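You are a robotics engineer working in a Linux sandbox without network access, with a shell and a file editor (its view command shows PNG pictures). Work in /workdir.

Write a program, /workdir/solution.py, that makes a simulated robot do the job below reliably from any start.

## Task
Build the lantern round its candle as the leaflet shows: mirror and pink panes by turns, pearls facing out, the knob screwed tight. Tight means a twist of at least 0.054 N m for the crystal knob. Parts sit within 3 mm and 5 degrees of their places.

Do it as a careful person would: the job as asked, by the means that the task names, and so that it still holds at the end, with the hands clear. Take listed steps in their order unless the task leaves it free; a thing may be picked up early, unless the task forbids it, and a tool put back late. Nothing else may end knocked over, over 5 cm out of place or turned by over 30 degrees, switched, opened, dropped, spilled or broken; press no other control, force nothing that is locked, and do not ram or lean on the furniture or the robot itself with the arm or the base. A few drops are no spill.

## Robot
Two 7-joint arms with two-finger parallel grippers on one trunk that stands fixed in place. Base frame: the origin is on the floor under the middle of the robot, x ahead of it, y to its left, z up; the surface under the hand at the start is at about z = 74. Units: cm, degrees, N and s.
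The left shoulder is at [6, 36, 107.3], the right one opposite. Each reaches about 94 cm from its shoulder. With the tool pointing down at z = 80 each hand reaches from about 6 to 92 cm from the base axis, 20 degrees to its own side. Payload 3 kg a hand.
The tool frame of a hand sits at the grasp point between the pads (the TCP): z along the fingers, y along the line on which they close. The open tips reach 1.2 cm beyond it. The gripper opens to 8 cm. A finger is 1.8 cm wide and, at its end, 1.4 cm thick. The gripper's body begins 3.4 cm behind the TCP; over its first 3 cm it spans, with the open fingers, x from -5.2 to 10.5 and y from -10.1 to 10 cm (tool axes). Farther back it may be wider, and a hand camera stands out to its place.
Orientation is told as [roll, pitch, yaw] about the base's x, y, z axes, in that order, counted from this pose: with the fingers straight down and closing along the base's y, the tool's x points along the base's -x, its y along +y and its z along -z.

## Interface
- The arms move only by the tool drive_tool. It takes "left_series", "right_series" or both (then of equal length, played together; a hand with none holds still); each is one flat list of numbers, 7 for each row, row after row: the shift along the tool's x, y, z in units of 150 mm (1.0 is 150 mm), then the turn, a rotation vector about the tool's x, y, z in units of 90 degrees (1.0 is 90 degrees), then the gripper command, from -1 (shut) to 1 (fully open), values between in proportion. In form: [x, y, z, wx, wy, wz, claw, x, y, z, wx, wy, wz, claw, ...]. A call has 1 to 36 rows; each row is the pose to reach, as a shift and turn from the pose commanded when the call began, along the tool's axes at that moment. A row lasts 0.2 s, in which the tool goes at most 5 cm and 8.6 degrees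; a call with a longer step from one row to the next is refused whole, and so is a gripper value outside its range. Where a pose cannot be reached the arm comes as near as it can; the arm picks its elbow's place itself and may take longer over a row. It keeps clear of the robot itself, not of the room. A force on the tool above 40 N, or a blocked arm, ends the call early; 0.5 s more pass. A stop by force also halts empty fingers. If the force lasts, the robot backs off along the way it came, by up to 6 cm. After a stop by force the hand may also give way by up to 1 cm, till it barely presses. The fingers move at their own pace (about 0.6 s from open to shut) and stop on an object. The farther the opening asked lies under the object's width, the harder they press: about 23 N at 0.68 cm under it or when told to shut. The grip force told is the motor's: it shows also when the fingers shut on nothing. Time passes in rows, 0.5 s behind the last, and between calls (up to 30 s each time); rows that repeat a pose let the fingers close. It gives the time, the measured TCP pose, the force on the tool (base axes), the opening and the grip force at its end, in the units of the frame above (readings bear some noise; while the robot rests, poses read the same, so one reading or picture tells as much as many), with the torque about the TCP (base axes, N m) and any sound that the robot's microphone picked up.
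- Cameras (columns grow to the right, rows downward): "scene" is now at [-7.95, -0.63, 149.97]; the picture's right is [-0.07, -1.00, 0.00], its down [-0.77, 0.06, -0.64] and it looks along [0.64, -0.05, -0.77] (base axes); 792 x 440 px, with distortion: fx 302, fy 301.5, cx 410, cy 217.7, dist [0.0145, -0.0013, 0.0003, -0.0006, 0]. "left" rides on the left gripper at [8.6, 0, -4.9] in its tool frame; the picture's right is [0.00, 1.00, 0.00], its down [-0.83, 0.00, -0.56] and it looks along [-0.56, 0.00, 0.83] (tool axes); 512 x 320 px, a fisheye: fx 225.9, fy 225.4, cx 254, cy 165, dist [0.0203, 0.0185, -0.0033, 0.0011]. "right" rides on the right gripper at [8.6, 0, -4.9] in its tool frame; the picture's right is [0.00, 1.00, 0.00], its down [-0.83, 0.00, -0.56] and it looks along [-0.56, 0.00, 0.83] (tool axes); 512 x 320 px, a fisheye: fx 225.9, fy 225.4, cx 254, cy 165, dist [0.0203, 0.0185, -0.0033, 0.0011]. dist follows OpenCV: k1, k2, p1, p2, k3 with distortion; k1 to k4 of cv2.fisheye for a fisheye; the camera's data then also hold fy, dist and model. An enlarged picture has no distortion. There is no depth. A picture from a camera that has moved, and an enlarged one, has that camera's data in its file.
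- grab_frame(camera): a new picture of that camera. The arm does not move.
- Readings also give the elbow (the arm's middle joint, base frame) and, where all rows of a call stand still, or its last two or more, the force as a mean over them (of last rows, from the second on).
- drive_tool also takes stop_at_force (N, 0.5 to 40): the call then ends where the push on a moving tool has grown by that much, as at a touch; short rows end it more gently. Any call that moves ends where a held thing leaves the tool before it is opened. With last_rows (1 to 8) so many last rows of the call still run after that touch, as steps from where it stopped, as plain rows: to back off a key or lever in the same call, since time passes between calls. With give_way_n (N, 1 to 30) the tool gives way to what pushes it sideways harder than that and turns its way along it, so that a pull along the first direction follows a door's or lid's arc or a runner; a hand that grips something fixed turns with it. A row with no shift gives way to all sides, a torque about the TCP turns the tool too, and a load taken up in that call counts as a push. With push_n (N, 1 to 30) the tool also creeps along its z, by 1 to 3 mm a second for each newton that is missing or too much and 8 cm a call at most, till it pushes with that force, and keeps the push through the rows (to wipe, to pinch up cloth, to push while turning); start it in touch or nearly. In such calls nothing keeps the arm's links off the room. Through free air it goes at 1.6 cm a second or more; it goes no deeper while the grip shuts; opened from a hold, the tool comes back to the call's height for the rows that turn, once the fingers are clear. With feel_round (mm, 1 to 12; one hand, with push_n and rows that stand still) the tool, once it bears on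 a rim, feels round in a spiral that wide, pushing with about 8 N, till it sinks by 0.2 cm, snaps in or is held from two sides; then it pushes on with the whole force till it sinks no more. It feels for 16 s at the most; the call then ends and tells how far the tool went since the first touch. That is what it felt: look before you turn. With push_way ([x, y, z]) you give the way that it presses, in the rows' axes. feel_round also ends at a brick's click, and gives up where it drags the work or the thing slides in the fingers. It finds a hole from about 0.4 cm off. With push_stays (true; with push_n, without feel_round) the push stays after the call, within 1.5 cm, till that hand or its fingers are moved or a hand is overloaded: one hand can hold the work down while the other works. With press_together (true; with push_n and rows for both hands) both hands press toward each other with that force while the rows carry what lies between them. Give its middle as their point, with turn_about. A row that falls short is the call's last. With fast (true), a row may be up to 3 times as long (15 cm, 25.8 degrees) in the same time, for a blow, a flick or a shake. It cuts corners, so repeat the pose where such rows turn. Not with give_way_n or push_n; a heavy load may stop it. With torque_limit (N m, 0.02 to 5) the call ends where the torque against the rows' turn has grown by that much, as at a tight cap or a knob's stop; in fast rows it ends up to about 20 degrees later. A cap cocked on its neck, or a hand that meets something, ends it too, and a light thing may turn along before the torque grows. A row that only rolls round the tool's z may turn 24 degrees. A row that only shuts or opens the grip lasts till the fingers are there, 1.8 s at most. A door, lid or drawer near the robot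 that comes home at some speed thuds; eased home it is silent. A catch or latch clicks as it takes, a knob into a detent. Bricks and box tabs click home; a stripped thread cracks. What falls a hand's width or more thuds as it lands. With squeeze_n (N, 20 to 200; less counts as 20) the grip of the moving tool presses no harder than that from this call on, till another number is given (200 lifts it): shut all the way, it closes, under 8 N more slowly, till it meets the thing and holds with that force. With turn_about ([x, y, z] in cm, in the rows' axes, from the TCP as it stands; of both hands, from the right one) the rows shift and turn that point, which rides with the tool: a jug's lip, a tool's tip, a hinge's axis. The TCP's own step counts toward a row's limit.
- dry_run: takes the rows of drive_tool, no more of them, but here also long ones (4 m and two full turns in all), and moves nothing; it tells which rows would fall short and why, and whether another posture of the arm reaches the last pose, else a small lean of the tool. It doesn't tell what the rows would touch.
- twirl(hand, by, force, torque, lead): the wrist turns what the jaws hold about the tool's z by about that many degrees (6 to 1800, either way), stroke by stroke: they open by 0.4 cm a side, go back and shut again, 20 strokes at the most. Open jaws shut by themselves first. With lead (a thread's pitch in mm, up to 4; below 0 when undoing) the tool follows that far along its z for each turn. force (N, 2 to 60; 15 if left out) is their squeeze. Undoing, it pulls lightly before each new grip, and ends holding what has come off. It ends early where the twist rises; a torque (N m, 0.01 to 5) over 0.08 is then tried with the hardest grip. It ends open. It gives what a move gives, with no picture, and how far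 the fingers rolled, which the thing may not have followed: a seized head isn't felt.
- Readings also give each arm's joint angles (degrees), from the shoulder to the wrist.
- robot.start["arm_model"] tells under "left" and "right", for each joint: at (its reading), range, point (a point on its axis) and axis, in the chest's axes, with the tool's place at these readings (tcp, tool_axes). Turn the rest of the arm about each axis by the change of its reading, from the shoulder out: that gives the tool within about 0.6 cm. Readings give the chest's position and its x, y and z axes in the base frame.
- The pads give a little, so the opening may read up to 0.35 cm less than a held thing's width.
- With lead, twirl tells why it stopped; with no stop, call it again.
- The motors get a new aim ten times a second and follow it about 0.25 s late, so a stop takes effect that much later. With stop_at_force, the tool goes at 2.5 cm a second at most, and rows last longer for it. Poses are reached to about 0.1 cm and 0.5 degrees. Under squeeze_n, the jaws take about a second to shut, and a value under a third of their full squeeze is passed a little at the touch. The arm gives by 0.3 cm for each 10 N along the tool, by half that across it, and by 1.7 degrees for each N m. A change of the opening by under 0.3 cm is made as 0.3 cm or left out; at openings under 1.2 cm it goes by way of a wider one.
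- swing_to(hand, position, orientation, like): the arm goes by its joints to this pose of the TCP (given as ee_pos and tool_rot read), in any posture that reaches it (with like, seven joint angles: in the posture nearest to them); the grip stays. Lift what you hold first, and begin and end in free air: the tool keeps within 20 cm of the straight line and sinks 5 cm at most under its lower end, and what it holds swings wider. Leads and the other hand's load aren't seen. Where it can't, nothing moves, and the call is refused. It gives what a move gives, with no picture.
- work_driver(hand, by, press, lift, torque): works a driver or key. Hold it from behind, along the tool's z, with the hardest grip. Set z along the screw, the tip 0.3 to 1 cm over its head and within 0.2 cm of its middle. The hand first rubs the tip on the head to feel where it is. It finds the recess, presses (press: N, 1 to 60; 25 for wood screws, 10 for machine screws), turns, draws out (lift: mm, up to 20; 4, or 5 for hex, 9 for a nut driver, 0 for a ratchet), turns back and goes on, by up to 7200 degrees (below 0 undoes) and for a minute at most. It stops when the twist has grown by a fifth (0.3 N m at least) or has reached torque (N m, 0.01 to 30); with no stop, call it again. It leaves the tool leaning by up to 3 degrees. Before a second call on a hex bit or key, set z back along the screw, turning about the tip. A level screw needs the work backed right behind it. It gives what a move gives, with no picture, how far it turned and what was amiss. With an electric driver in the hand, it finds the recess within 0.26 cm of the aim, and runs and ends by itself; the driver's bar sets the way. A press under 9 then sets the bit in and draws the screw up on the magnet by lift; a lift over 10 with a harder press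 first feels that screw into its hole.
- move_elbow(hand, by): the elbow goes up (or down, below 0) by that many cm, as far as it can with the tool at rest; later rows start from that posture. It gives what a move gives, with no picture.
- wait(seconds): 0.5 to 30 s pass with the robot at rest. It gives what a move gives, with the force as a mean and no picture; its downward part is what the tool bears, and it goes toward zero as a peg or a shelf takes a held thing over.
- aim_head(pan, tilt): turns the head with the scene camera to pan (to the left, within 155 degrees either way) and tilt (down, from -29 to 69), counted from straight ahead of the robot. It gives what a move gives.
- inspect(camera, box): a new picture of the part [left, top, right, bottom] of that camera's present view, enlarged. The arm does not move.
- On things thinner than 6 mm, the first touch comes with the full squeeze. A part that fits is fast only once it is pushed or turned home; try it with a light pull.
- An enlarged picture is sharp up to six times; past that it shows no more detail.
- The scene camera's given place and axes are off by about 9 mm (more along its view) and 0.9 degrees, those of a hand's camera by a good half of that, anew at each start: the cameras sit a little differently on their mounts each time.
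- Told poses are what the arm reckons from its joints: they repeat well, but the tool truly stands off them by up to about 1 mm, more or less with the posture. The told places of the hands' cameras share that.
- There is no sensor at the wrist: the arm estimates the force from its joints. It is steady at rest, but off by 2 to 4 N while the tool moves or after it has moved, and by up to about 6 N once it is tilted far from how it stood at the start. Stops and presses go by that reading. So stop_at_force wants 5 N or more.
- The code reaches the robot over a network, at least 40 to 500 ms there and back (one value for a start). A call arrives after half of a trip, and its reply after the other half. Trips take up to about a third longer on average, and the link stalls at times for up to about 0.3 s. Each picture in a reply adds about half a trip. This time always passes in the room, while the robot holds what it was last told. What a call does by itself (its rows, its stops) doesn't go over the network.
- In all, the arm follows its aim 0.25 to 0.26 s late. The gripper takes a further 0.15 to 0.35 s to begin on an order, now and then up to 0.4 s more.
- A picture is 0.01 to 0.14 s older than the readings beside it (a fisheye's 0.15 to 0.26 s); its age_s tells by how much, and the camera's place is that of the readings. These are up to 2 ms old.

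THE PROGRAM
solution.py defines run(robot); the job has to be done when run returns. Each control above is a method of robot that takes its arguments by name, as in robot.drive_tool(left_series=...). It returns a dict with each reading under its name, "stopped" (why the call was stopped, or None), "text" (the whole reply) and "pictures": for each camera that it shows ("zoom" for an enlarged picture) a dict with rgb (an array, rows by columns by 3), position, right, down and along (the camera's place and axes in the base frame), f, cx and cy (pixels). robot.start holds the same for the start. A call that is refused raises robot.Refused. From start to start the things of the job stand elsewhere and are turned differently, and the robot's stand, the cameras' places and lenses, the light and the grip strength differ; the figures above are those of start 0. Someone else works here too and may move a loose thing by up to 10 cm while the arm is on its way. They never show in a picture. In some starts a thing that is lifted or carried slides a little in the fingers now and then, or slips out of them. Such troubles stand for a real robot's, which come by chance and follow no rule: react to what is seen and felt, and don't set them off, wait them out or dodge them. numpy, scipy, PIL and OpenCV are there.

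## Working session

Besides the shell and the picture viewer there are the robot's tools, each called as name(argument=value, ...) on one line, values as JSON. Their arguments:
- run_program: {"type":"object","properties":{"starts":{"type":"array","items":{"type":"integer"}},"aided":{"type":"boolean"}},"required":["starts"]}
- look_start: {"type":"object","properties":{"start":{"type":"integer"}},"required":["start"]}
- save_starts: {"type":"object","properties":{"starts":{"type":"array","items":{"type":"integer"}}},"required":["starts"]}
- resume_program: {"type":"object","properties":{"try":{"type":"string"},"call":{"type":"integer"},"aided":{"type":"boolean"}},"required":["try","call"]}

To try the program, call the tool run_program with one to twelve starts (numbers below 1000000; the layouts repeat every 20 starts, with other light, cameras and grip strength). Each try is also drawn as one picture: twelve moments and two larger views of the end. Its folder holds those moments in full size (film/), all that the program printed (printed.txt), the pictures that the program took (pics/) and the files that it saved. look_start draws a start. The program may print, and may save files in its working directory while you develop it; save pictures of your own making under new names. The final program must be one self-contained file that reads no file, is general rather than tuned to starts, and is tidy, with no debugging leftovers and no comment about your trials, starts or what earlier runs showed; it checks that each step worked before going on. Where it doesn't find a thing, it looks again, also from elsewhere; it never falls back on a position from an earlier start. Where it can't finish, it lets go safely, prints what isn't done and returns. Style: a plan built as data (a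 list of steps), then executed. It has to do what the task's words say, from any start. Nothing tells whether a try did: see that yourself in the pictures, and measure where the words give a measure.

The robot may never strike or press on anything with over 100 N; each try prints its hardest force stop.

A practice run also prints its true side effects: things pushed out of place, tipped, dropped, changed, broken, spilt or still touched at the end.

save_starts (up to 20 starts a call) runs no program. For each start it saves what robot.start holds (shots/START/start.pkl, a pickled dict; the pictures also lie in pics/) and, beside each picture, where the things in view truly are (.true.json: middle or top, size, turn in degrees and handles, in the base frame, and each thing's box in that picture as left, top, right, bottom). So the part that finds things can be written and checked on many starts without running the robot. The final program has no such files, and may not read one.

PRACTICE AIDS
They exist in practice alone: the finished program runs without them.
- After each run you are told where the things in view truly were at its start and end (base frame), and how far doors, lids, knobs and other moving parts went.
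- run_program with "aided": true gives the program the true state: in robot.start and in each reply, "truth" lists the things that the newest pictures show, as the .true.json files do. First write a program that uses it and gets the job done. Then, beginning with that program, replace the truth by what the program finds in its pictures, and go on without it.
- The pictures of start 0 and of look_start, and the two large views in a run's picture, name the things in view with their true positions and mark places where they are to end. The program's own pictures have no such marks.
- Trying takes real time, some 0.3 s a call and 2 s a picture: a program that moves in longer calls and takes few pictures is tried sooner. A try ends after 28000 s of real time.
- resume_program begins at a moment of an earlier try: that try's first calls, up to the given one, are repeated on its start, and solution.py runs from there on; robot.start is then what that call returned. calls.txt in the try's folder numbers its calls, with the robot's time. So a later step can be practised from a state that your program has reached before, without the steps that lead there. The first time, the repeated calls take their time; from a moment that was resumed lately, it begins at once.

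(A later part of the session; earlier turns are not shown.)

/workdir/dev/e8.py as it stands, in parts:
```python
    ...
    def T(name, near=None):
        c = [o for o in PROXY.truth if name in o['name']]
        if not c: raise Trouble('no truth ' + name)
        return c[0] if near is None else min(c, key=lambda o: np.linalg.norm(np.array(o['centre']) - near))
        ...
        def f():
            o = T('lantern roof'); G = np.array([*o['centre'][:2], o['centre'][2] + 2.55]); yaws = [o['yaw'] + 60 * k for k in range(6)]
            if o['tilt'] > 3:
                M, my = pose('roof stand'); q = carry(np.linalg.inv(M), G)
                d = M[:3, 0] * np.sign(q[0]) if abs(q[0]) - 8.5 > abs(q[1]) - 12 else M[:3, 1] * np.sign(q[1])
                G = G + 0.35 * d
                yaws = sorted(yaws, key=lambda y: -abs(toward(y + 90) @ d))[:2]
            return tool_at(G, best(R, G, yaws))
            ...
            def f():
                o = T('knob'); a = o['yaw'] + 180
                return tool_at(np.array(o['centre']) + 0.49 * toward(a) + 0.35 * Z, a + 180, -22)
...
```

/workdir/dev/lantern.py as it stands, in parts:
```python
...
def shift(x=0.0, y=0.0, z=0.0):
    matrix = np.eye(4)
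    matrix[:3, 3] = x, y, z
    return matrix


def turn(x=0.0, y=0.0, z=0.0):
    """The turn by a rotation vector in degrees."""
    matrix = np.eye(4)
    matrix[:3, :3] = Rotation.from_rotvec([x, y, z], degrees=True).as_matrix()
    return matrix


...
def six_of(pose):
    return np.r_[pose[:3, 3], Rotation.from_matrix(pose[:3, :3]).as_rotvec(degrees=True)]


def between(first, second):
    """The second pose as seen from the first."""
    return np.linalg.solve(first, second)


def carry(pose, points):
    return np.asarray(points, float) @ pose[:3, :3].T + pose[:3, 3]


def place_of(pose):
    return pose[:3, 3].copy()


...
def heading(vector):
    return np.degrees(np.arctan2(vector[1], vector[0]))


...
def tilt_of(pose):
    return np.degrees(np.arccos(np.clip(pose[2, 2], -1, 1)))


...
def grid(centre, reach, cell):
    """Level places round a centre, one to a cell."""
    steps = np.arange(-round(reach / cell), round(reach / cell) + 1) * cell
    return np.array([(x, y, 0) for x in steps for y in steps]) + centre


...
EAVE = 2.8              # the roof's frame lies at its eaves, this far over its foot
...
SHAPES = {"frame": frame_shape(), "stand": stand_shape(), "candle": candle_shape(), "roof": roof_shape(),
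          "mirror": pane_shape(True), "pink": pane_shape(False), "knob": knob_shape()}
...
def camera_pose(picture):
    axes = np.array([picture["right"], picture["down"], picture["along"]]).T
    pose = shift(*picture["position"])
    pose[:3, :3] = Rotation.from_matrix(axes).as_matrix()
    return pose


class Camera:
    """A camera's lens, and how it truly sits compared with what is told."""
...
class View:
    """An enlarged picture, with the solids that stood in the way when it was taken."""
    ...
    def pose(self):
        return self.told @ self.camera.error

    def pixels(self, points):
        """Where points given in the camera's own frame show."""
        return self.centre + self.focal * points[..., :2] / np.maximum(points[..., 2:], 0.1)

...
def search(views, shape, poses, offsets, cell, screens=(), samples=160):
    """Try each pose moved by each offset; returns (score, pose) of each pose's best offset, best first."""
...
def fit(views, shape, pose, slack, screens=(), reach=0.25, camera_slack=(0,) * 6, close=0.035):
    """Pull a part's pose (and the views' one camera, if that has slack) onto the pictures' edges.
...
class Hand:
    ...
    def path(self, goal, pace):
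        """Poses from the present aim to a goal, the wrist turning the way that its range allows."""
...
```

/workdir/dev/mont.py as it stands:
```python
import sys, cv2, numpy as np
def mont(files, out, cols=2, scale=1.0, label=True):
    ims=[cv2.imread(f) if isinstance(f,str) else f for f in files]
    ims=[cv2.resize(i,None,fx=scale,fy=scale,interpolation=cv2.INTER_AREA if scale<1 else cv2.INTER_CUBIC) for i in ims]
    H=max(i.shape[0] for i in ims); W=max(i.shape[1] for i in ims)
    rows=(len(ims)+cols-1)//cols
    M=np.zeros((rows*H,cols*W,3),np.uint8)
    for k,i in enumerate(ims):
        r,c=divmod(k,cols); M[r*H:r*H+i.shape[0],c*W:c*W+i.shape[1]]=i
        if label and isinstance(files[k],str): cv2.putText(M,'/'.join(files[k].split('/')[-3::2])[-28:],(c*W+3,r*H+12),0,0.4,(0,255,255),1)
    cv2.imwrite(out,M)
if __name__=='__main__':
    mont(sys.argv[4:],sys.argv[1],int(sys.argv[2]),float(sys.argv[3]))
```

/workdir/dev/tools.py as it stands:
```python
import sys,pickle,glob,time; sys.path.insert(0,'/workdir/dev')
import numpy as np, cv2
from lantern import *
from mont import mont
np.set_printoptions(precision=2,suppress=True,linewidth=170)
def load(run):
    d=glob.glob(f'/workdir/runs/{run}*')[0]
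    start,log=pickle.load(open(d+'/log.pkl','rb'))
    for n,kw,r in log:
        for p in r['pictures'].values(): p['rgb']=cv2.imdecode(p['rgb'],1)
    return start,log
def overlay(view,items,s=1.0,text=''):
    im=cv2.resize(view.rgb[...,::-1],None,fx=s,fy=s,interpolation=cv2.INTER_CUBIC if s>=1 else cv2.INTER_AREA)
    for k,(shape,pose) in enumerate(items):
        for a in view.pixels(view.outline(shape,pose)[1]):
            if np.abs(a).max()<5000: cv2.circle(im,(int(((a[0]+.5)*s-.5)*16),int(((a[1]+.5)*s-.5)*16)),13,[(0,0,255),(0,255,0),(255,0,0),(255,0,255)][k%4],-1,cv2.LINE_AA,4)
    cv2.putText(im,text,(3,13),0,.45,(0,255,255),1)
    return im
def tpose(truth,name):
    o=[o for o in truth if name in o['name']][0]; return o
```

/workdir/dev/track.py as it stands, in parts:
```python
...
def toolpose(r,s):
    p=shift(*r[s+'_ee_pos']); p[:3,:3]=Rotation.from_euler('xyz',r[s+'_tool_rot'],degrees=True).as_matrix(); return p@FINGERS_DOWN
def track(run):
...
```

```bash
cd /workdir && cat > /tmp/v.py <<'E'
import sys; sys.path.insert(0,'/workdir/dev')
from track import *
def show(run,a,b,name,side):
    st,log=load(run); print(run)
    for i in range(a-1,b):
        n,kw,r=log[i]
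        if side+'_ee_pos' not in r: continue
        t=toolpose(r,side); c=[o for o in r['truth'] if name in o['name']]
        o=min(c,key=lambda o:np.linalg.norm(np.array(o['centre'])-place_of(t)+[0,0,4]))
        print(' ',i+1,r['time_s'],place_of(t),r[side+'_tool_rot'],'F',r[side+'_contact_force'],'op',r[side+'_opening'],r[side+'_finger_force'],'|',carry(np.linalg.inv(t),o['centre']),o['yaw'],o['tilt'],o['centre'],(r['stopped'] or '')[30:70])
show('012_start24',43,50,'mirror','left')
show('012_start24',79,87,'pink','left')
show('012_start25',31,34,'mirror','left')
show('012_start26',69,77,'pink','left')
show('012_start27',62,69,'pink','left')
show('012_start24',102,107,'knob','right')
show('012_start21',100,105,'knob','right')
show('012_start32',40,49,'knob','right')
E
python3 /tmp/v.py | cut -c1-210
```

```text
012_start24
  43 80.3 [53.11 26.98 84.21] [0.2, 0.0, 107.8] F [0.8, -1.6, 0.0] op 0.25 40.4 | [0.04 0.11 4.31] -72.0 0 [53.0, 26.9, 79.9] 
  44 81.3 [53.16 26.92 87.23] [0.3, 0.0, 107.8] F [1.1, -2.3, -0.3] op 0.25 39.4 | [0.07 0.17 4.33] -72.0 0 [53.0, 26.8, 82.9] 
  45 82.5 [53.08 26.9  98.03] [0.2, 0.0, 107.8] F [1.1, 1.7, 0.3] op 0.25 39.8 | [0.07 0.09 4.33] -72.0 0 [53.0, 26.8, 93.7] 
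  46 87.1 [53.49  5.73 98.  ] [-0.1, 0.3, -52.0] F [3.0, 0.2, -2.2] op 0.25 39.7 | [0.2  0.32 4.3 ] 128.0 0 [53.6, 6.1, 93.7] 
  47 88.5 [53.41  1.41 97.99] [-0.2, 0.2, -83.7] F [1.5, 0.5, 0.2] op 0.25 39.8 | [0.25 0.24 4.29] 96.0 0 [53.6, 1.7, 93.7] 
  48 89.8 [53.43  1.48 94.82] [-0.2, 0.2, -84.2] F [1.2, -0.2, -0.7] op 0.25 39.8 | [0.29 0.22 4.32] 96.0 0 [53.6, 1.8, 90.5] 
  49 94.8 [53.43  1.34 84.81] [-0.2, 0.0, -84.2] F [2.7, -3.4, -1.9] op 0.25 40.5 | [0.23 0.31 4.31] 96.0 0 [53.7, 1.6, 80.5]  the force on the tool changed by as muc
  50 96.2 [53.45  1.46 84.78] [-0.2, 0.0, -84.2] F [2.3, -1.0, -2.2] op 1.46 0.0 | [0.12 0.18 4.28] 96.0 0 [53.6, 1.6, 80.5] 
012_start24
  79 148.9 [55.76 19.44 84.32] [0.0, 0.5, -71.9] F [0.7, -0.5, -0.7] op 2.44 0.0 | [-0.09 -0.29  4.42] -72.0 0 [55.5, 19.3, 79.9] 
  80 150.6 [55.71 19.43 84.31] [-0.1, 0.5, -71.9] F [0.4, -0.5, -0.7] op 0.25 39.3 | [-0.13 -0.14  4.41] -72.0 0 [55.6, 19.3, 79.9] 
  81 151.6 [55.68 19.38 87.26] [0.0, 0.6, -71.9] F [0.4, 1.3, 0.8] op 0.25 39.9 | [-0.1  -0.1   4.36] -72.0 0 [55.6, 19.3, 82.9] 
  82 152.8 [55.66 19.34 98.08] [0.0, 0.6, -71.9] F [0.8, 0.9, -2.9] op 0.25 40.0 | [-0.07 -0.07  4.38] -72.0 0 [55.6, 19.3, 93.7] 
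  83 156.8 [50.69  5.4  97.98] [-0.3, -0.4, 157.1] F [1.0, 1.6, -0.7] op 0.25 40.1 | [-0.12 -0.35  4.38] 157.0 1 [50.7, 5.8, 93.6] 
  84 158.0 [50.71  5.46 94.82] [-0.3, -0.4, 157.2] F [1.3, 0.3, -1.4] op 0.25 40.4 | [-0.11 -0.29  4.42] 157.0 1 [50.7, 5.8, 90.4] 
  85 159.5 [50.76  5.46 93.74] [-0.3, -0.4, 157.2] F [2.0, 1.0, -0.2] op 0.25 39.7 | [-0.16 -0.27  4.44] 157.0 1 [50.7, 5.8, 89.3] the force on the tool changed by as much
  86 161.1 [50.76  5.45 93.73] [-0.3, -0.3, 156.7] F [2.2, 0.9, -0.1] op 1.46 0.1 | [-1.02 -0.23  5.64] 156.0 12 [49.9, 6.1, 88.1] 
  87 161.9 [50.61  5.41 96.72] [0.0, 0.3, 156.8] F [1.3, -0.9, -1.8] op 1.46 0.0 | [-0.97 -0.35  8.62] 156.0 12 [49.9, 6.1, 88.1] 
012_start25
  31 60.1 [55.08 25.81 84.16] [0.0, 0.0, -63.0] F [0.2, 0.3, 4.5] op 2.46 0.0 | [-0.02 -0.21  4.26] -63.0 0 [54.9, 25.7, 79.9] 
  32 61.7 [55.08 25.8  84.17] [0.0, 0.0, -63.0] F [0.3, 0.3, 4.5] op 0.26 25.5 | [-0.01 -0.21  4.27] -63.0 0 [54.9, 25.7, 79.9] 
  33 62.9 [55.04 25.81 87.2 ] [0.0, 0.0, -63.0] F [-1.5, 0.0, 3.6] op 0.0 20.1 | [ 0.01 -0.26  7.3 ] -63.0 2 [54.8, 25.7, 79.9] the held thing left the tool; the comman
  34 64.2 [55.01 25.79 99.94] [0.0, 0.0, -63.0] F [0.8, -0.9, 3.4] op 0.0 19.2 | [ 0.02 -0.23 20.04] -63.0 2 [54.8, 25.7, 79.9] 
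012_start26
  69 138.5 [57.3  30.51 84.16] [0.0, -0.2, -91.1] F [0.0, 1.2, -0.2] op 2.53 0.1 | [-0.1  -0.3   4.26] -91.0 0 [57.0, 30.4, 79.9] 
  70 140.1 [57.3  30.51 84.14] [-0.1, -0.2, -91.0] F [-0.4, 1.3, -0.2] op 0.24 44.9 | [-0.1  -0.19  4.24] -91.0 0 [57.1, 30.4, 79.9] 
  71 141.1 [57.3  30.56 87.21] [-0.1, -0.2, -91.0] F [-0.3, 2.5, -2.0] op 0.31 0.3 | [-0.05 -0.19  5.11] -91.0 0 [57.1, 30.5, 82.1] 
  72 142.2 [57.24 30.47 97.98] [-0.1, -0.2, -91.1] F [0.4, 0.0, -2.6] op 0.22 44.8 | [-0.06 -0.23  5.18] -91.0 0 [57.0, 30.4, 92.8] 
  73 145.6 [69.   12.34 97.95] [0.1, 0.2, 163.9] F [0.2, 1.8, -3.0] op 0.2 45.0 | [-0.06 -0.16  5.35] 164.0 1 [69.0, 12.5, 92.6] 
  74 146.8 [69.02 12.36 94.83] [0.2, 0.1, 164.1] F [-0.8, 1.4, -2.5] op 0.2 45.0 | [-0.09 -0.24  5.33] 164.0 1 [69.0, 12.6, 89.5] 
  75 151.3 [69.07 12.31 85.86] [0.2, 0.0, 163.7] F [-0.2, 2.0, 0.3] op 0.2 44.8 | [-0.12 -0.18  5.36] 164.0 0 [69.0, 12.5, 80.5]  the force on the tool changed by as muc
  76 152.7 [69.08 12.4  85.86] [0.2, 0.0, 163.7] F [-0.2, 2.2, -0.6] op 1.41 0.0 | [-0.01 -0.12  5.36] 164.0 0 [69.1, 12.5, 80.5] 
  77 154.0 [68.9  12.27 96.76] [-0.2, 0.1, 164.2] F [1.2, -0.1, -0.9] op 1.41 0.0 | [ 0.1  -0.22 16.26] 164.0 0 [69.1, 12.5, 80.5] 
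012_start27
  62 117.4 [40.31 22.71 84.23] [-0.2, -0.1, 71.1] F [0.7, 0.7, 2.4] op 2.44 0.1 | [-0.04  0.15  4.33] -109.0 0 [40.2, 22.8, 79.9] 
  63 119.0 [40.31 22.71 84.23] [-0.2, -0.1, 71.1] F [0.7, 0.7, 2.4] op 0.26 35.3 | [-0.04  0.15  4.33] -109.0 0 [40.2, 22.8, 79.9] 
  64 120.0 [40.3  22.75 87.24] [-0.2, -0.1, 71.1] F [0.8, 0.0, -0.9] op 0.18 34.7 | [-0.1   0.17  6.34] -109.0 0 [40.2, 22.9, 80.9] 
  65 121.2 [40.3  22.7  98.11] [-0.3, -0.1, 71.1] F [-0.1, 0.3, -0.1] op 0.18 34.8 | [-0.05  0.16  6.31] -109.0 1 [40.2, 22.8, 91.8] 
  66 126.1 [52.95  2.53 98.  ] [0.2, 0.2, -91.6] F [-0.9, -0.5, 0.2] op 0.18 35.3 | [-0.05  0.13  6.3 ] 88.0 0 [53.1, 2.5, 91.7] 
  67 127.6 [55.26 -1.29 97.96] [0.0, 0.1, -122.8] F [1.1, 0.3, 0.0] op 0.18 34.7 | [-0.03  0.18  6.26] 57.0 0 [55.4, -1.4, 91.7] 
  68 129.0 [55.28 -1.34 94.8 ] [0.0, 0.1, -122.8] F [1.2, -1.0, -0.2] op 0.18 35.0 | [-0.03  0.27  6.3 ] 57.0 1 [55.5, -1.5, 88.5] 
  69 133.2 [55.39 -1.31 86.83] [0.0, 0.1, -122.8] F [-0.3, 0.1, 0.8] op 0.18 35.2 | [-0.11  0.2   6.33] 57.0 0 [55.5, -1.5, 80.5]  the force on the tool changed by as muc
012_start24
  102 196.9 [ 41.75 -33.28  80.4 ] [0.3, -22.2, -32.5] F [-2.7, 0.5, 0.0] op 4.45 0.0 | [ 1.5  -0.46  3.92] -33.0 80 [41.6, -33.7, 76.2] 
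  103 199.1 [ 41.13 -33.52  76.5 ] [0.1, -22.2, -32.9] F [-0.9, 0.9, 0.4] op 4.45 0.0 | [-0.34  0.1   0.46] -33.0 80 [41.6, -33.7, 76.2] 
  104 205.1 [ 41.21 -33.44  76.69] [0.3, -22.2, -33.0] F [-1.5, 0.2, 4.9] op 2.94 40.5 | [-0.45 -0.04  0.5 ] -18.0 79 [41.7, -33.8, 76.4] 
  105 207.7 [ 41.22 -33.5   86.54] [0.2, -22.0, -33.0] F [-1.8, -1.2, -1.5] op 2.58 40.2 | [-0.55  0.06  0.37] 25.0 79 [41.8, -33.8, 86.4] 
  106 208.5 [ 41.17 -33.53  89.97] [-0.2, -22.0, -32.9] F [-1.9, -0.4, 0.5] op 2.58 39.7 | [-0.61  0.03  0.43] 25.0 78 [41.8, -33.9, 89.8] 
  107 214.3 [ 48.9  -25.78  90.01] [0.0, 52.0, 100.0] F [-1.9, -0.2, -1.6] op 2.58 39.6 | [-0.67 -0.03  0.3 ] 118.0 5 [48.9, -25.6, 89.3] 
012_start21
  100 217.4 [ 48.57 -31.96  98.02] [0.2, -21.9, -64.0] F [-1.1, -0.8, 1.5] op 4.54 0.1 | [ 7.68 -0.06 20.43] -64.0 80 [48.8, -32.4, 76.2] 
  101 219.5 [ 48.61 -31.96  80.56] [0.0, -21.9, -63.9] F [-2.1, -0.6, 0.8] op 4.54 0.2 | [ 1.18 -0.02  4.22] -64.0 80 [48.8, -32.4, 76.2] 
  102 221.9 [ 48.66 -31.95  76.53] [0.0, -21.9, -63.9] F [-2.9, -1.8, -0.2] op 4.54 0.0 | [-0.31 -0.07  0.48] -64.0 80 [48.8, -32.4, 76.2] 
  103 224.2 [ 48.6  -31.96  76.51] [0.0, -21.9, -63.9] F [-3.9, -2.1, 0.0] op 2.66 44.2 | [-0.32  0.03  0.25] -67.0 79 [48.8, -32.3, 76.4] 
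  104 226.0 [ 48.59 -31.98  86.52] [-0.1, -21.9, -63.9] F [-3.8, 0.0, -1.9] op 2.6 41.2 | [-0.27  0.05  0.35] -109.0 79 [48.8, -32.3, 86.3] 
  105 227.6 [ 48.6  -31.9   90.04] [0.1, -22.0, -63.8] F [-1.9, -0.7, 2.2] op 2.6 41.2 | [-0.32  0.    0.39] -110.0 79 [48.8, -32.3, 89.8] 
012_start32
  40 61.1 [ 46.34 -41.69  80.68] [0.0, -22.4, 26.8] F [1.4, 0.3, 4.3] op 4.45 0.0 | [ 1.29 -0.13  4.31] 27.0 80 [46.8, -41.6, 76.2] 
  41 63.3 [ 46.42 -41.72  76.64] [0.1, -22.5, 26.9] F [0.0, 3.1, 3.9] op 4.45 0.0 | [-0.19 -0.07  0.56] 27.0 80 [46.8, -41.6, 76.2] 
  42 64.9 [ 46.42 -41.73  76.65] [0.3, -22.1, 26.8] F [0.0, 1.8, 3.9] op 2.69 34.9 | [-0.28  0.03  0.49] 20.0 80 [46.8, -41.5, 76.3] 
  43 66.5 [ 46.37 -41.74  86.65] [0.3, -22.1, 26.8] F [-0.9, 2.3, 1.7] op 2.69 34.8 | [-0.32  0.02  0.51] 20.0 80 [46.8, -41.5, 86.3] 
  44 67.4 [ 46.39 -41.79  90.07] [0.3, -22.1, 26.7] F [-0.1, 1.7, 0.9] op 2.69 34.7 | [-0.28 -0.02  0.51] 20.0 80 [46.8, -41.6, 89.7] 
  45 71.8 [ 50.67 -35.09  90.12] [-0.3, 51.9, 99.6] F [-0.6, 1.2, 0.5] op 2.69 34.9 | [-0.28  0.01  0.49] 99.0 6 [50.7, -35.3, 89.6] 
  46 73.2 [ 50.65 -35.04  80.19] [-0.3, 51.8, 99.5] F [-1.2, 3.1, -1.2] op 2.69 35.5 | [-0.36 -0.02  0.5 ] 99.0 6 [50.7, -35.2, 79.6] 
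  47 75.4 [ 50.64 -34.99  78.99] [-0.3, 51.7, 99.6] F [-1.8, 3.0, 0.9] op 2.69 35.8 | [-0.25 -0.02  0.47] 99.0 6 [50.7, -35.2, 78.5]  the force on the tool changed by as muc
  48 77.2 [ 50.65 -35.    79.  ] [-0.2, 51.8, 99.6] F [-1.0, 3.1, 1.2] op 4.45 0.1 | [-2.95 -0.05  0.78] 100.0 80 [50.5, -33.8, 76.2] 
  49 78.4 [ 49.93 -31.15  82.07] [-0.2, 51.8, 99.6] F [-0.7, 1.8, 0.3] op 4.45 0.0 | [-2.94 -0.1   5.76] 100.0 80 [50.5, -33.8, 76.2] 
```

```bash
cd /workdir
cat > /tmp/s.py <<'E'
import sys; sys.path.insert(0,'/workdir/dev')
from tools import *
def stances(kind):
    if kind=='frame': return [turn(z=a) for a in range(0,60,6)]
    if kind=='stand': return [turn(z=a) for a in range(0,180,4)]
    if kind=='roof': return [shift(z=EAVE+.6)@turn(z=a) for a in range(0,60,6)]
    if kind=='candle': return [shift(z=.7)]
    if kind=='knob': return [shift(z=3.35)]+[shift(z=2.3)@turn(z=a)@turn(y=80) for a in range(0,360,30)]
names={'frame':'lantern frame','stand':'pane stand','roof':'lantern roof','candle':'candle','knob':'knob'}
for s in (4,5,7,11,12,16):
    st,log=load(f'007_start{s}')
    P=[r['pictures']['zoom'] for n,kw,r in log if n=='inspect']
    cam=Camera('scene',st['pictures']['scene'])
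    for vs in ([0],[1,2]):
        V=[View(P[k],cam) for k in vs]
        out=[]
        for kind in names:
            t0=time.time(); found=[]
            for v in V:
              for x in (38,58,78):
                for y in range(-50,51,20):
                    c=np.array([x,y,74.]); px=v.pixels(carry(np.linalg.inv(v.pose),c))
                    if (px<-60).any() or (px>v.size+60).any(): continue
                    found+=search([v],SHAPES[kind],[shift(*c)@p for p in stances(kind)],grid(0,10,.5 if kind!='knob' else .3),.5 if kind!='knob' else .3,samples=120)[:2]
            found.sort(key=lambda a:-a[0]); T=np.array(tpose(st['truth'],names[kind])['centre'])
            good=[i for i,f in enumerate(found) if np.linalg.norm((place_of(f[1])-T)[:2])<5]
            bad=[f[0] for f in found if np.linalg.norm((place_of(f[1])-T)[:2])>=5]
            g=found[good[0]] if good else None
            out.append(f'{kind} r{good[0] if good else None} {g[0] if g else 0:.2f}/{bad[0]:.2f} {(place_of(g[1])-T)[:2].round(1) if g else ""} {time.time()-t0:.1f}s')
        print(s,vs,' | '.join(out))
E
python3 /tmp/s.py
```

```text
4 [0] frame r0 0.40/0.19 [1.3 0.9] 0.8s | stand r0 0.51/0.28 [0.9 0.7] 1.1s | roof r0 0.41/0.21 [1.2 0.9] 0.3s | candle r0 0.63/0.40 [1.2 0.8] 0.0s | knob r6 0.27/0.30 [0.6 1. ] 0.8s
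4 [1, 2] frame r0 0.43/0.26 [0.8 0.9] 1.3s | stand r0 0.54/0.29 [1.4 0.7] 1.6s | roof r0 0.42/0.24 [1.2 0.4] 0.5s | candle r0 0.67/0.40 [1.2 0.8] 0.1s | knob r0 0.35/0.32 [0.6 1. ] 1.2s
5 [0] frame r0 0.34/0.16 [ 2.1 -1.3] 0.7s | stand r0 0.44/0.27 [ 1.6 -0.7] 1.1s | roof r0 0.25/0.21 [ 2.  -2.1] 0.3s | candle r0 0.57/0.28 [ 1.4 -1.8] 0.0s | knob r0 0.30/0.28 [ 1.4 -2.3] 0.7s
5 [1, 2] frame r0 0.37/0.14 [ 1.6 -1.3] 1.3s | stand r0 0.48/0.26 [ 1.6 -0.7] 1.7s | roof r0 0.32/0.23 [ 2.  -2.1] 0.5s | candle r0 0.62/0.29 [ 1.4 -1.8] 0.1s | knob r1 0.28/0.30 [ 1.4 -2.3] 1.1s
7 [0] frame r0 0.43/0.22 [1.7 1.2] 0.7s | stand r0 0.47/0.33 [0.8 1.4] 1.0s | roof r0 0.42/0.25 [1.4 1. ] 0.3s | candle r0 0.65/0.36 [1.  0.8] 0.0s | knob r0 0.35/0.33 [1.4 1.2] 0.7s
7 [1, 2] frame r0 0.45/0.27 [1.2 1.2] 1.3s | stand r0 0.50/0.33 [0.8 1.4] 1.8s | roof r0 0.44/0.27 [1.4 1. ] 0.5s | candle r0 0.66/0.36 [1.  0.8] 0.1s | knob r0 0.42/0.33 [1.4 0.9] 1.2s
11 [0] frame r0 0.34/0.18 [ 1.9 -0.6] 0.8s | stand r0 0.44/0.27 [ 0.9 -0.5] 1.1s | roof r0 0.31/0.20 [ 2.4 -1.3] 0.3s | candle r0 0.62/0.32 [ 2.1 -1.3] 0.0s | knob r0 0.31/0.29 [ 2.3 -1.7] 0.8s
11 [1, 2] frame r0 0.39/0.23 [ 1.4 -0.6] 1.3s | stand r0 0.45/0.29 [ 0.9 -0.5] 1.8s | roof r0 0.40/0.22 [ 2.4 -1.3] 0.5s | candle r0 0.66/0.33 [ 2.1 -1.3] 0.1s | knob r1 0.28/0.31 [ 2.3 -1.7] 1.4s
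12 [0] frame r0 0.28/0.17 [ 1.7 -0.5] 0.8s | stand r0 0.35/0.24 [ 2.2 -0.5] 1.3s | roof r0 0.24/0.21 [ 1.4 -0.9] 0.4s | candle r0 0.59/0.26 [ 1.3 -0.3] 0.0s | knob r0 0.36/0.28 [ 0.8 -0.6] 0.8s
12 [1, 2] frame r0 0.35/0.19 [ 1.7 -0.5] 1.4s | stand r0 0.38/0.24 [2.2 0. ] 1.8s | roof r0 0.26/0.21 [ 1.4 -0.4] 0.6s | candle r0 0.61/0.29 [ 1.3 -0.3] 0.1s | knob r0 0.35/0.28 [ 1.1 -0.6] 1.5s
16 [0] frame r0 0.31/0.19 [0.1 0.7] 0.8s | stand r0 0.40/0.29 [-0.3  0.9] 1.1s | roof r0 0.37/0.19 [-0.4  0.4] 0.4s | candle r0 0.57/0.29 [-0.3  0.7] 0.0s | knob r0 0.33/0.28 [-0.5  0.6] 0.8s
16 [1, 2] frame r0 0.41/0.19 [-0.4  0.7] 1.4s | stand r0 0.43/0.26 [0.2 0.9] 2.0s | roof r0 0.44/0.22 [-0.4  0.4] 0.6s | candle r0 0.63/0.33 [-0.3  0.7] 0.1s | knob r0 0.34/0.30 [-0.5  0.6] 1.3s
```

```bash
cd /workdir && cat > /tmp/s.py <<'E'
import sys; sys.path.insert(0,'/workdir/dev')
from tools import *
ST=[shift(z=3.35)]+[shift(z=2.3)@turn(z=a)@turn(y=80) for a in range(0,360,15)]
ims=[]
for s in (4,5,7,11,12,16):
    st,log=load(f'007_start{s}')
    P=[r['pictures']['zoom'] for n,kw,r in log if n=='inspect'][3:]
    cam=Camera('right',st['pictures']['right']); o=tpose(st['truth'],'knob'); T=np.array(o['centre'])
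    V=[View(p,cam) for p in P]
    t0=time.time(); found=[]
    for dx in (-10,0,10):
        for dy in (-10,0,10):
            found+=search(V[:1],SHAPES['knob'],[shift(T[0]+dx+2,T[1]+dy+3,74)@p for p in ST],grid(0,5,.25),.25)[:2]
    found.sort(key=lambda a:-a[0])
    print(s,o['tilt'],o['yaw']+180,[(round(f[0],2),(place_of(f[1])-T)[:2].round(1).tolist()) for f in found[:4]],round(time.time()-t0,1))
    for v in V[1:]:
        t0=time.time(); c=place_of(found[0][1])
        f=search([v],SHAPES['knob'],[shift(c[0],c[1],74)@p for p in ST],np.vstack([grid((0,0,z),1.5,.12) for z in (-.7,0,.7)]),.12)
        out=[]
        for sc,p in f[:1]+[[x for x in f if abs(tilt_of(x[1])-tilt_of(f[0][1]))>30][0]]:
            r=fit([v],SHAPES['knob'],p,(.5,.5,.5,8,3,0) if tilt_of(p)>30 else (.5,.5,.5,0,0,0),reach=.2)
            out.append(f'{sc:.2f} share {r.share:.2f} n {r.count} {place_of(r.pose)} tilt {tilt_of(r.pose):.0f} head {heading(r.pose[:3,2]):.0f}')
            if len(out)==1: ims.append(overlay(v,[(SHAPES['knob'],r.pose)],1)[90:420,90:420])
        print('    ',' || '.join(out),round(time.time()-t0,1))
mont(ims,'m.png',6,.85)
E
python3 /tmp/s.py
```

```text
4 80 147.0 [(np.float64(0.48), [-0.8, 0.5]), (np.float64(0.34), [-0.5, 0.8]), (np.float64(0.34), [10.0, 14.5]), (np.float64(0.29), [7.2, 11.8])] 0.5
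     0.55 share 0.90 n 84 [ 40.99 -33.25  76.49] tilt 79 head 147 || 0.40 share 0.62 n 68 [ 40.97 -33.25  76.54] tilt 0 head 0 0.2
     0.52 share 0.89 n 94 [ 41.08 -33.28  76.05] tilt 76 head 148 || 0.28 share 0.48 n 69 [ 41.11 -33.35  76.21] tilt 0 head 0 0.3
5 0 82.0 [(np.float64(0.47), [0.2, 0.5]), (np.float64(0.32), [0.5, 0.5]), (np.float64(0.3), [12.8, 6.2]), (np.float64(0.29), [12.2, 5.8])] 0.5
     0.47 share 0.89 n 70 [ 50.58 -31.37  77.84] tilt 0 head 0 || 0.29 share 0.49 n 85 [ 50.65 -31.36  77.73] tilt 80 head 151 0.2
     0.44 share 0.87 n 69 [ 50.31 -31.85  77.77] tilt 0 head 0 || 0.31 share 0.51 n 88 [ 50.3  -31.84  77.76] tilt 79 head -71 0.3
7 80 353.0 [(np.float64(0.4), [1.2, -0.2]), (np.float64(0.39), [1.2, -0.5]), (np.float64(0.34), [-6.2, 8.0]), (np.float64(0.33), [-6.2, 8.0])] 0.5
     0.40 share 0.95 n 93 [ 41.77 -24.37  76.81] tilt 80 head -8 || 0.34 share 0.67 n 73 [ 41.67 -24.36  76.98] tilt 0 head 0 0.2
     0.43 share 0.94 n 79 [ 41.46 -23.79  76.73] tilt 80 head -8 || 0.41 share 0.73 n 70 [ 41.46 -23.83  76.78] tilt 0 head 0 0.3
11 0 90.0 [(np.float64(0.42), [0.2, 0.0]), (np.float64(0.29), [0.5, 0.0]), (np.float64(0.25), [10.0, -4.0]), (np.float64(0.24), [9.5, -2.0])] 0.5
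     0.44 share 0.89 n 71 [ 41.85 -42.09  77.89] tilt 0 head 0 || 0.28 share 0.56 n 84 [ 41.89 -42.09  77.82] tilt 77 head -138 0.3
     0.41 share 0.83 n 69 [ 41.89 -41.91  77.88] tilt 0 head 0 || 0.27 share 0.53 n 89 [ 41.89 -41.89  77.84] tilt 79 head -61 0.3
12 80 207.0 [(np.float64(0.35), [0.2, -1.2]), (np.float64(0.3), [0.0, -1.0]), (np.float64(0.28), [-6.0, 8.2]), (np.float64(0.28), [-6.0, 8.0])] 0.5
     0.42 share 0.88 n 84 [ 46.29 -42.54  77.35] tilt 80 head -154 || 0.35 share 0.58 n 69 [ 46.19 -42.52  77.56] tilt 0 head 0 0.3
     0.38 share 0.86 n 80 [ 46.91 -41.58  76.6 ] tilt 78 head -151 || 0.30 share 0.62 n 69 [ 46.93 -41.97  77.36] tilt 0 head 0 0.3
16 0 94.0 [(np.float64(0.46), [0.0, -0.2]), (np.float64(0.29), [0.2, -0.2]), (np.float64(0.29), [-3.8, 11.2]), (np.float64(0.28), [15.5, 1.5])] 0.5
     0.42 share 0.81 n 70 [ 55.59 -34.37  78.73] tilt 0 head 0 || 0.26 share 0.44 n 81 [ 56.03 -34.37  77.68] tilt 78 head 118 0.3
     0.42 share 0.60 n 70 [ 56.47 -33.89  76.87] tilt 0 head 0 || 0.26 share 0.61 n 88 [ 56.55 -34.27  76.98] tilt 80 head -73 0.3
```

View /workdir/m.png

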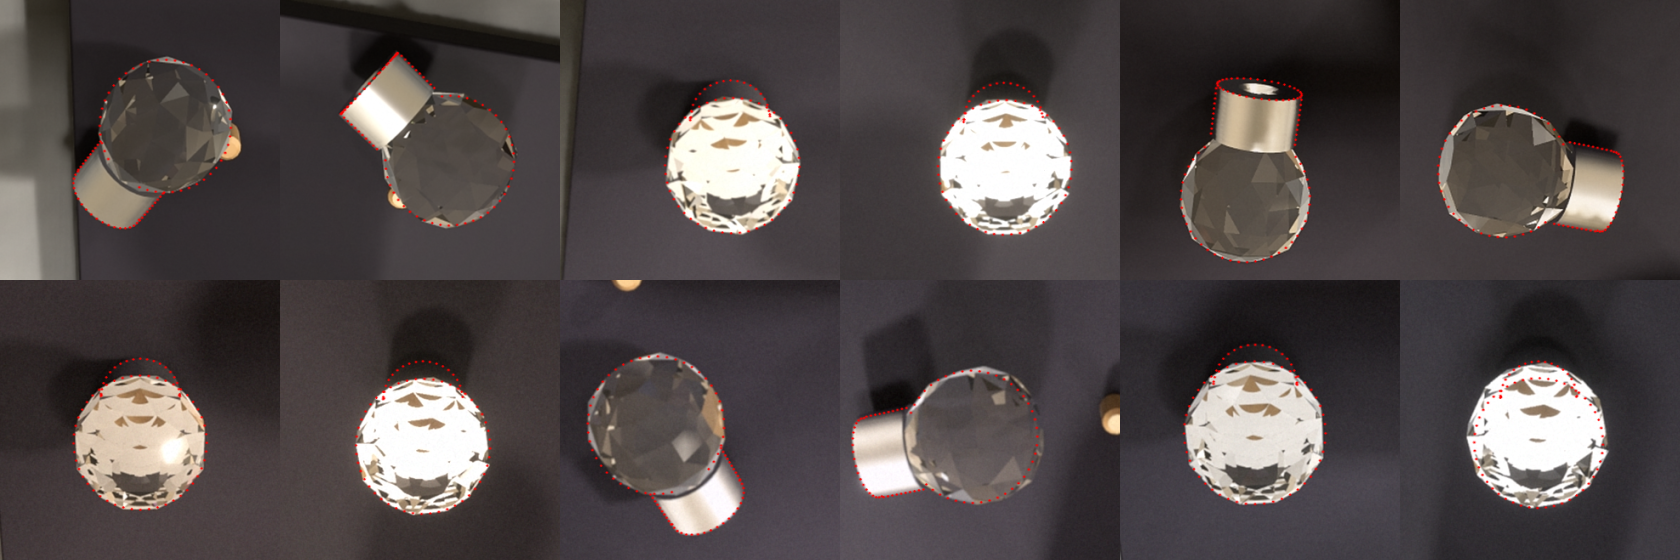

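```bash
cd /workdir && cat > /tmp/s.py <<'E'
import sys; sys.path.insert(0,'/workdir/dev')
from track import *
st,log=load('009_start9'); last=st
mount={s:between(toolpose(st,s),camera_pose(st['pictures'][s])) for s in ('left','right')}
k=0
for n,kw,r in log:
    if 'left_ee_pos' in r: last=r
    if n=='inspect':
        s=kw['camera']; p=r['pictures']['zoom']; k+=1
        if k%3==1: print(s,kw['box'],six_of(between(toolpose(last,s)@mount[s],camera_pose(p))),round(p['f']),round(p['cx']),round(p['cy']))
print(st['arm_model']['right'])
import json
for s in range(20):
    T=pickle.load(open(f'shots/{s}/start.pkl','rb'))
    T=[o for f in glob.glob(f'shots/{s}/pics/*scene*.true.json') for o in (lambda j: j if isinstance(j,list) else list(j.values())[0])(json.load(open(f)))]
    L=[o for o in T if 'leaflet' in o['name']]
    if not L: continue
    P=shift(*L[0]['centre'])@turn(z=L[0]['yaw'])
    d=lambda n:(lambda q:np.hypot(max(abs(q[0])-21,0),max(abs(q[1])-9.65,0)).round(1))(carry(np.linalg.inv(P),tpose(T,n)['centre']))
    print(s,d('frame'),d('pane stand'),end=' | ')
E
python3 /tmp/s.py
```

```text
left [184, 135, 323, 272] [-0.04  0.03  0.06 -0.09  0.1   0.09] 749 258 110
right [168, 163, 285, 277] [-0.04 -0.04 -0.08  0.18 -0.05  0.02] 877 380 12
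right [198, 131, 308, 241] [-0.08 -0.04 -0.06  0.18 -0.05  0.01] 995 260 156
right [190, 176, 301, 281] [-0.05 -0.04 -0.08  0.18 -0.05  0.02] 936 297 -37
right [198, 131, 309, 241] [-0.04 -0.05 -0.09  0.18 -0.05  0.02] 986 258 156
left [194, 152, 313, 267] [-0.06  0.02  0.08 -0.15  0.14  0.12] 888 258 62
left [228, 214, 280, 263] [-0.05  0.04  0.09 -0.15  0.14  0.12] 1910 256 -398
left [228, 214, 280, 263] [-0.05  0.04  0.09 -0.15  0.14  0.12] 1910 256 -398
left [187, 124, 321, 256] [-0.04  0.04  0.08 -0.15  0.13  0.12] 796 256 157
{'at': [15.88, 18.69, 5.22, 89.26, -1.76, 72.13, 21.32], 'range': [[-164.0, 164.0], [-99.0, 99.0], [-164.0, 164.0], [6.0, 174.0], [-164.0, 164.0], [-33.0, 179.0], [-209.0, 119.0]], 'point': [[6.0, -36.0, 0.0], [6.0, -36.0, 0.0], [15.74, -33.23, 29.93], [23.02, -30.38, 27.3], [59.51, -16.38, 23.36], [59.51, -16.38, 23.36], [67.7, -13.18, 12.66]], 'axis': [[0.0, 0.0, 1.0], [-0.2736, 0.9618, 0.0], [0.3083, 0.0877, 0.9473], [-0.3553, 0.9343, 0.0291], [0.8864, 0.3467, -0.3069], [-0.3643, 0.9313, -0.0001], [-0.0001, -0.0002, -1.0]], 'slides': [False, False, False, False, False, False, False], 'tcp': [67.7, -13.18, 2.66], 'tool_axes': [[-1.0, -0.0007, 0.0001], [-0.0007, 1.0, -0.0002], [-0.0001, -0.0002, -1.0]]}Traceback (most recent call last):
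  File "/tmp/s.py", line 15, in <module>
    T=[o for f in glob.glob(f'shots/{s}/pics/*scene*.true.json') for o in (lambda j: j if isinstance(j,list) else list(j.values())[0])(json.load(open(f)))]
                                                                          ~~~~~~~~~~~~~~~~~~~~~~~~~~~~~~~~~~~~~~~~~~~~~~~~~~~~~~~~~~~~^^^^^^^^^^^^^^^^^^^^
TypeError: 'float' object is not iterable
```

```bash
cd /workdir && cat > /tmp/s.py <<'E'
import re,numpy as np
for blk in open('/workdir/layouts.txt').read().split('--- ')[1:]:
    g=lambda n:(lambda m:(np.array(eval(m[1])),float(m[2])) if m else None)(re.search(n+r' (\[.*?\]) \[.*?\] (\S+)',blk))
    L=g('leaflet')
    if not L: print(blk.split()[0],'-',end=' | '); continue
    c,s=np.cos(np.radians(L[1])),np.sin(np.radians(L[1]))
    def d(n):
        v=g(n)[0]-L[0]; q=(c*v[0]+s*v[1],-s*v[0]+c*v[1]); return round(float(np.hypot(max(abs(q[0])-21,0),max(abs(q[1])-9.65,0))),1)
    print(blk.split()[0],d('frame'),d('pane stand'),end=' | ')
E
python3 /tmp/s.py
```

```text
0 22.7 28.0 | 1 20.1 27.0 | 2 22.9 28.5 | 3 26.2 23.3 | 4 22.6 20.7 | 5 25.3 27.1 | 6 17.2 24.9 | 7 18.4 27.1 | 8 25.4 22.4 | 9 - | 10 23.5 20.2 | 11 18.4 22.5 | 12 22.5 22.1 | 13 - | 14 - | 15 24.6 21.3 | 16 - | 17 - | 18 - | 19 - | 
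```

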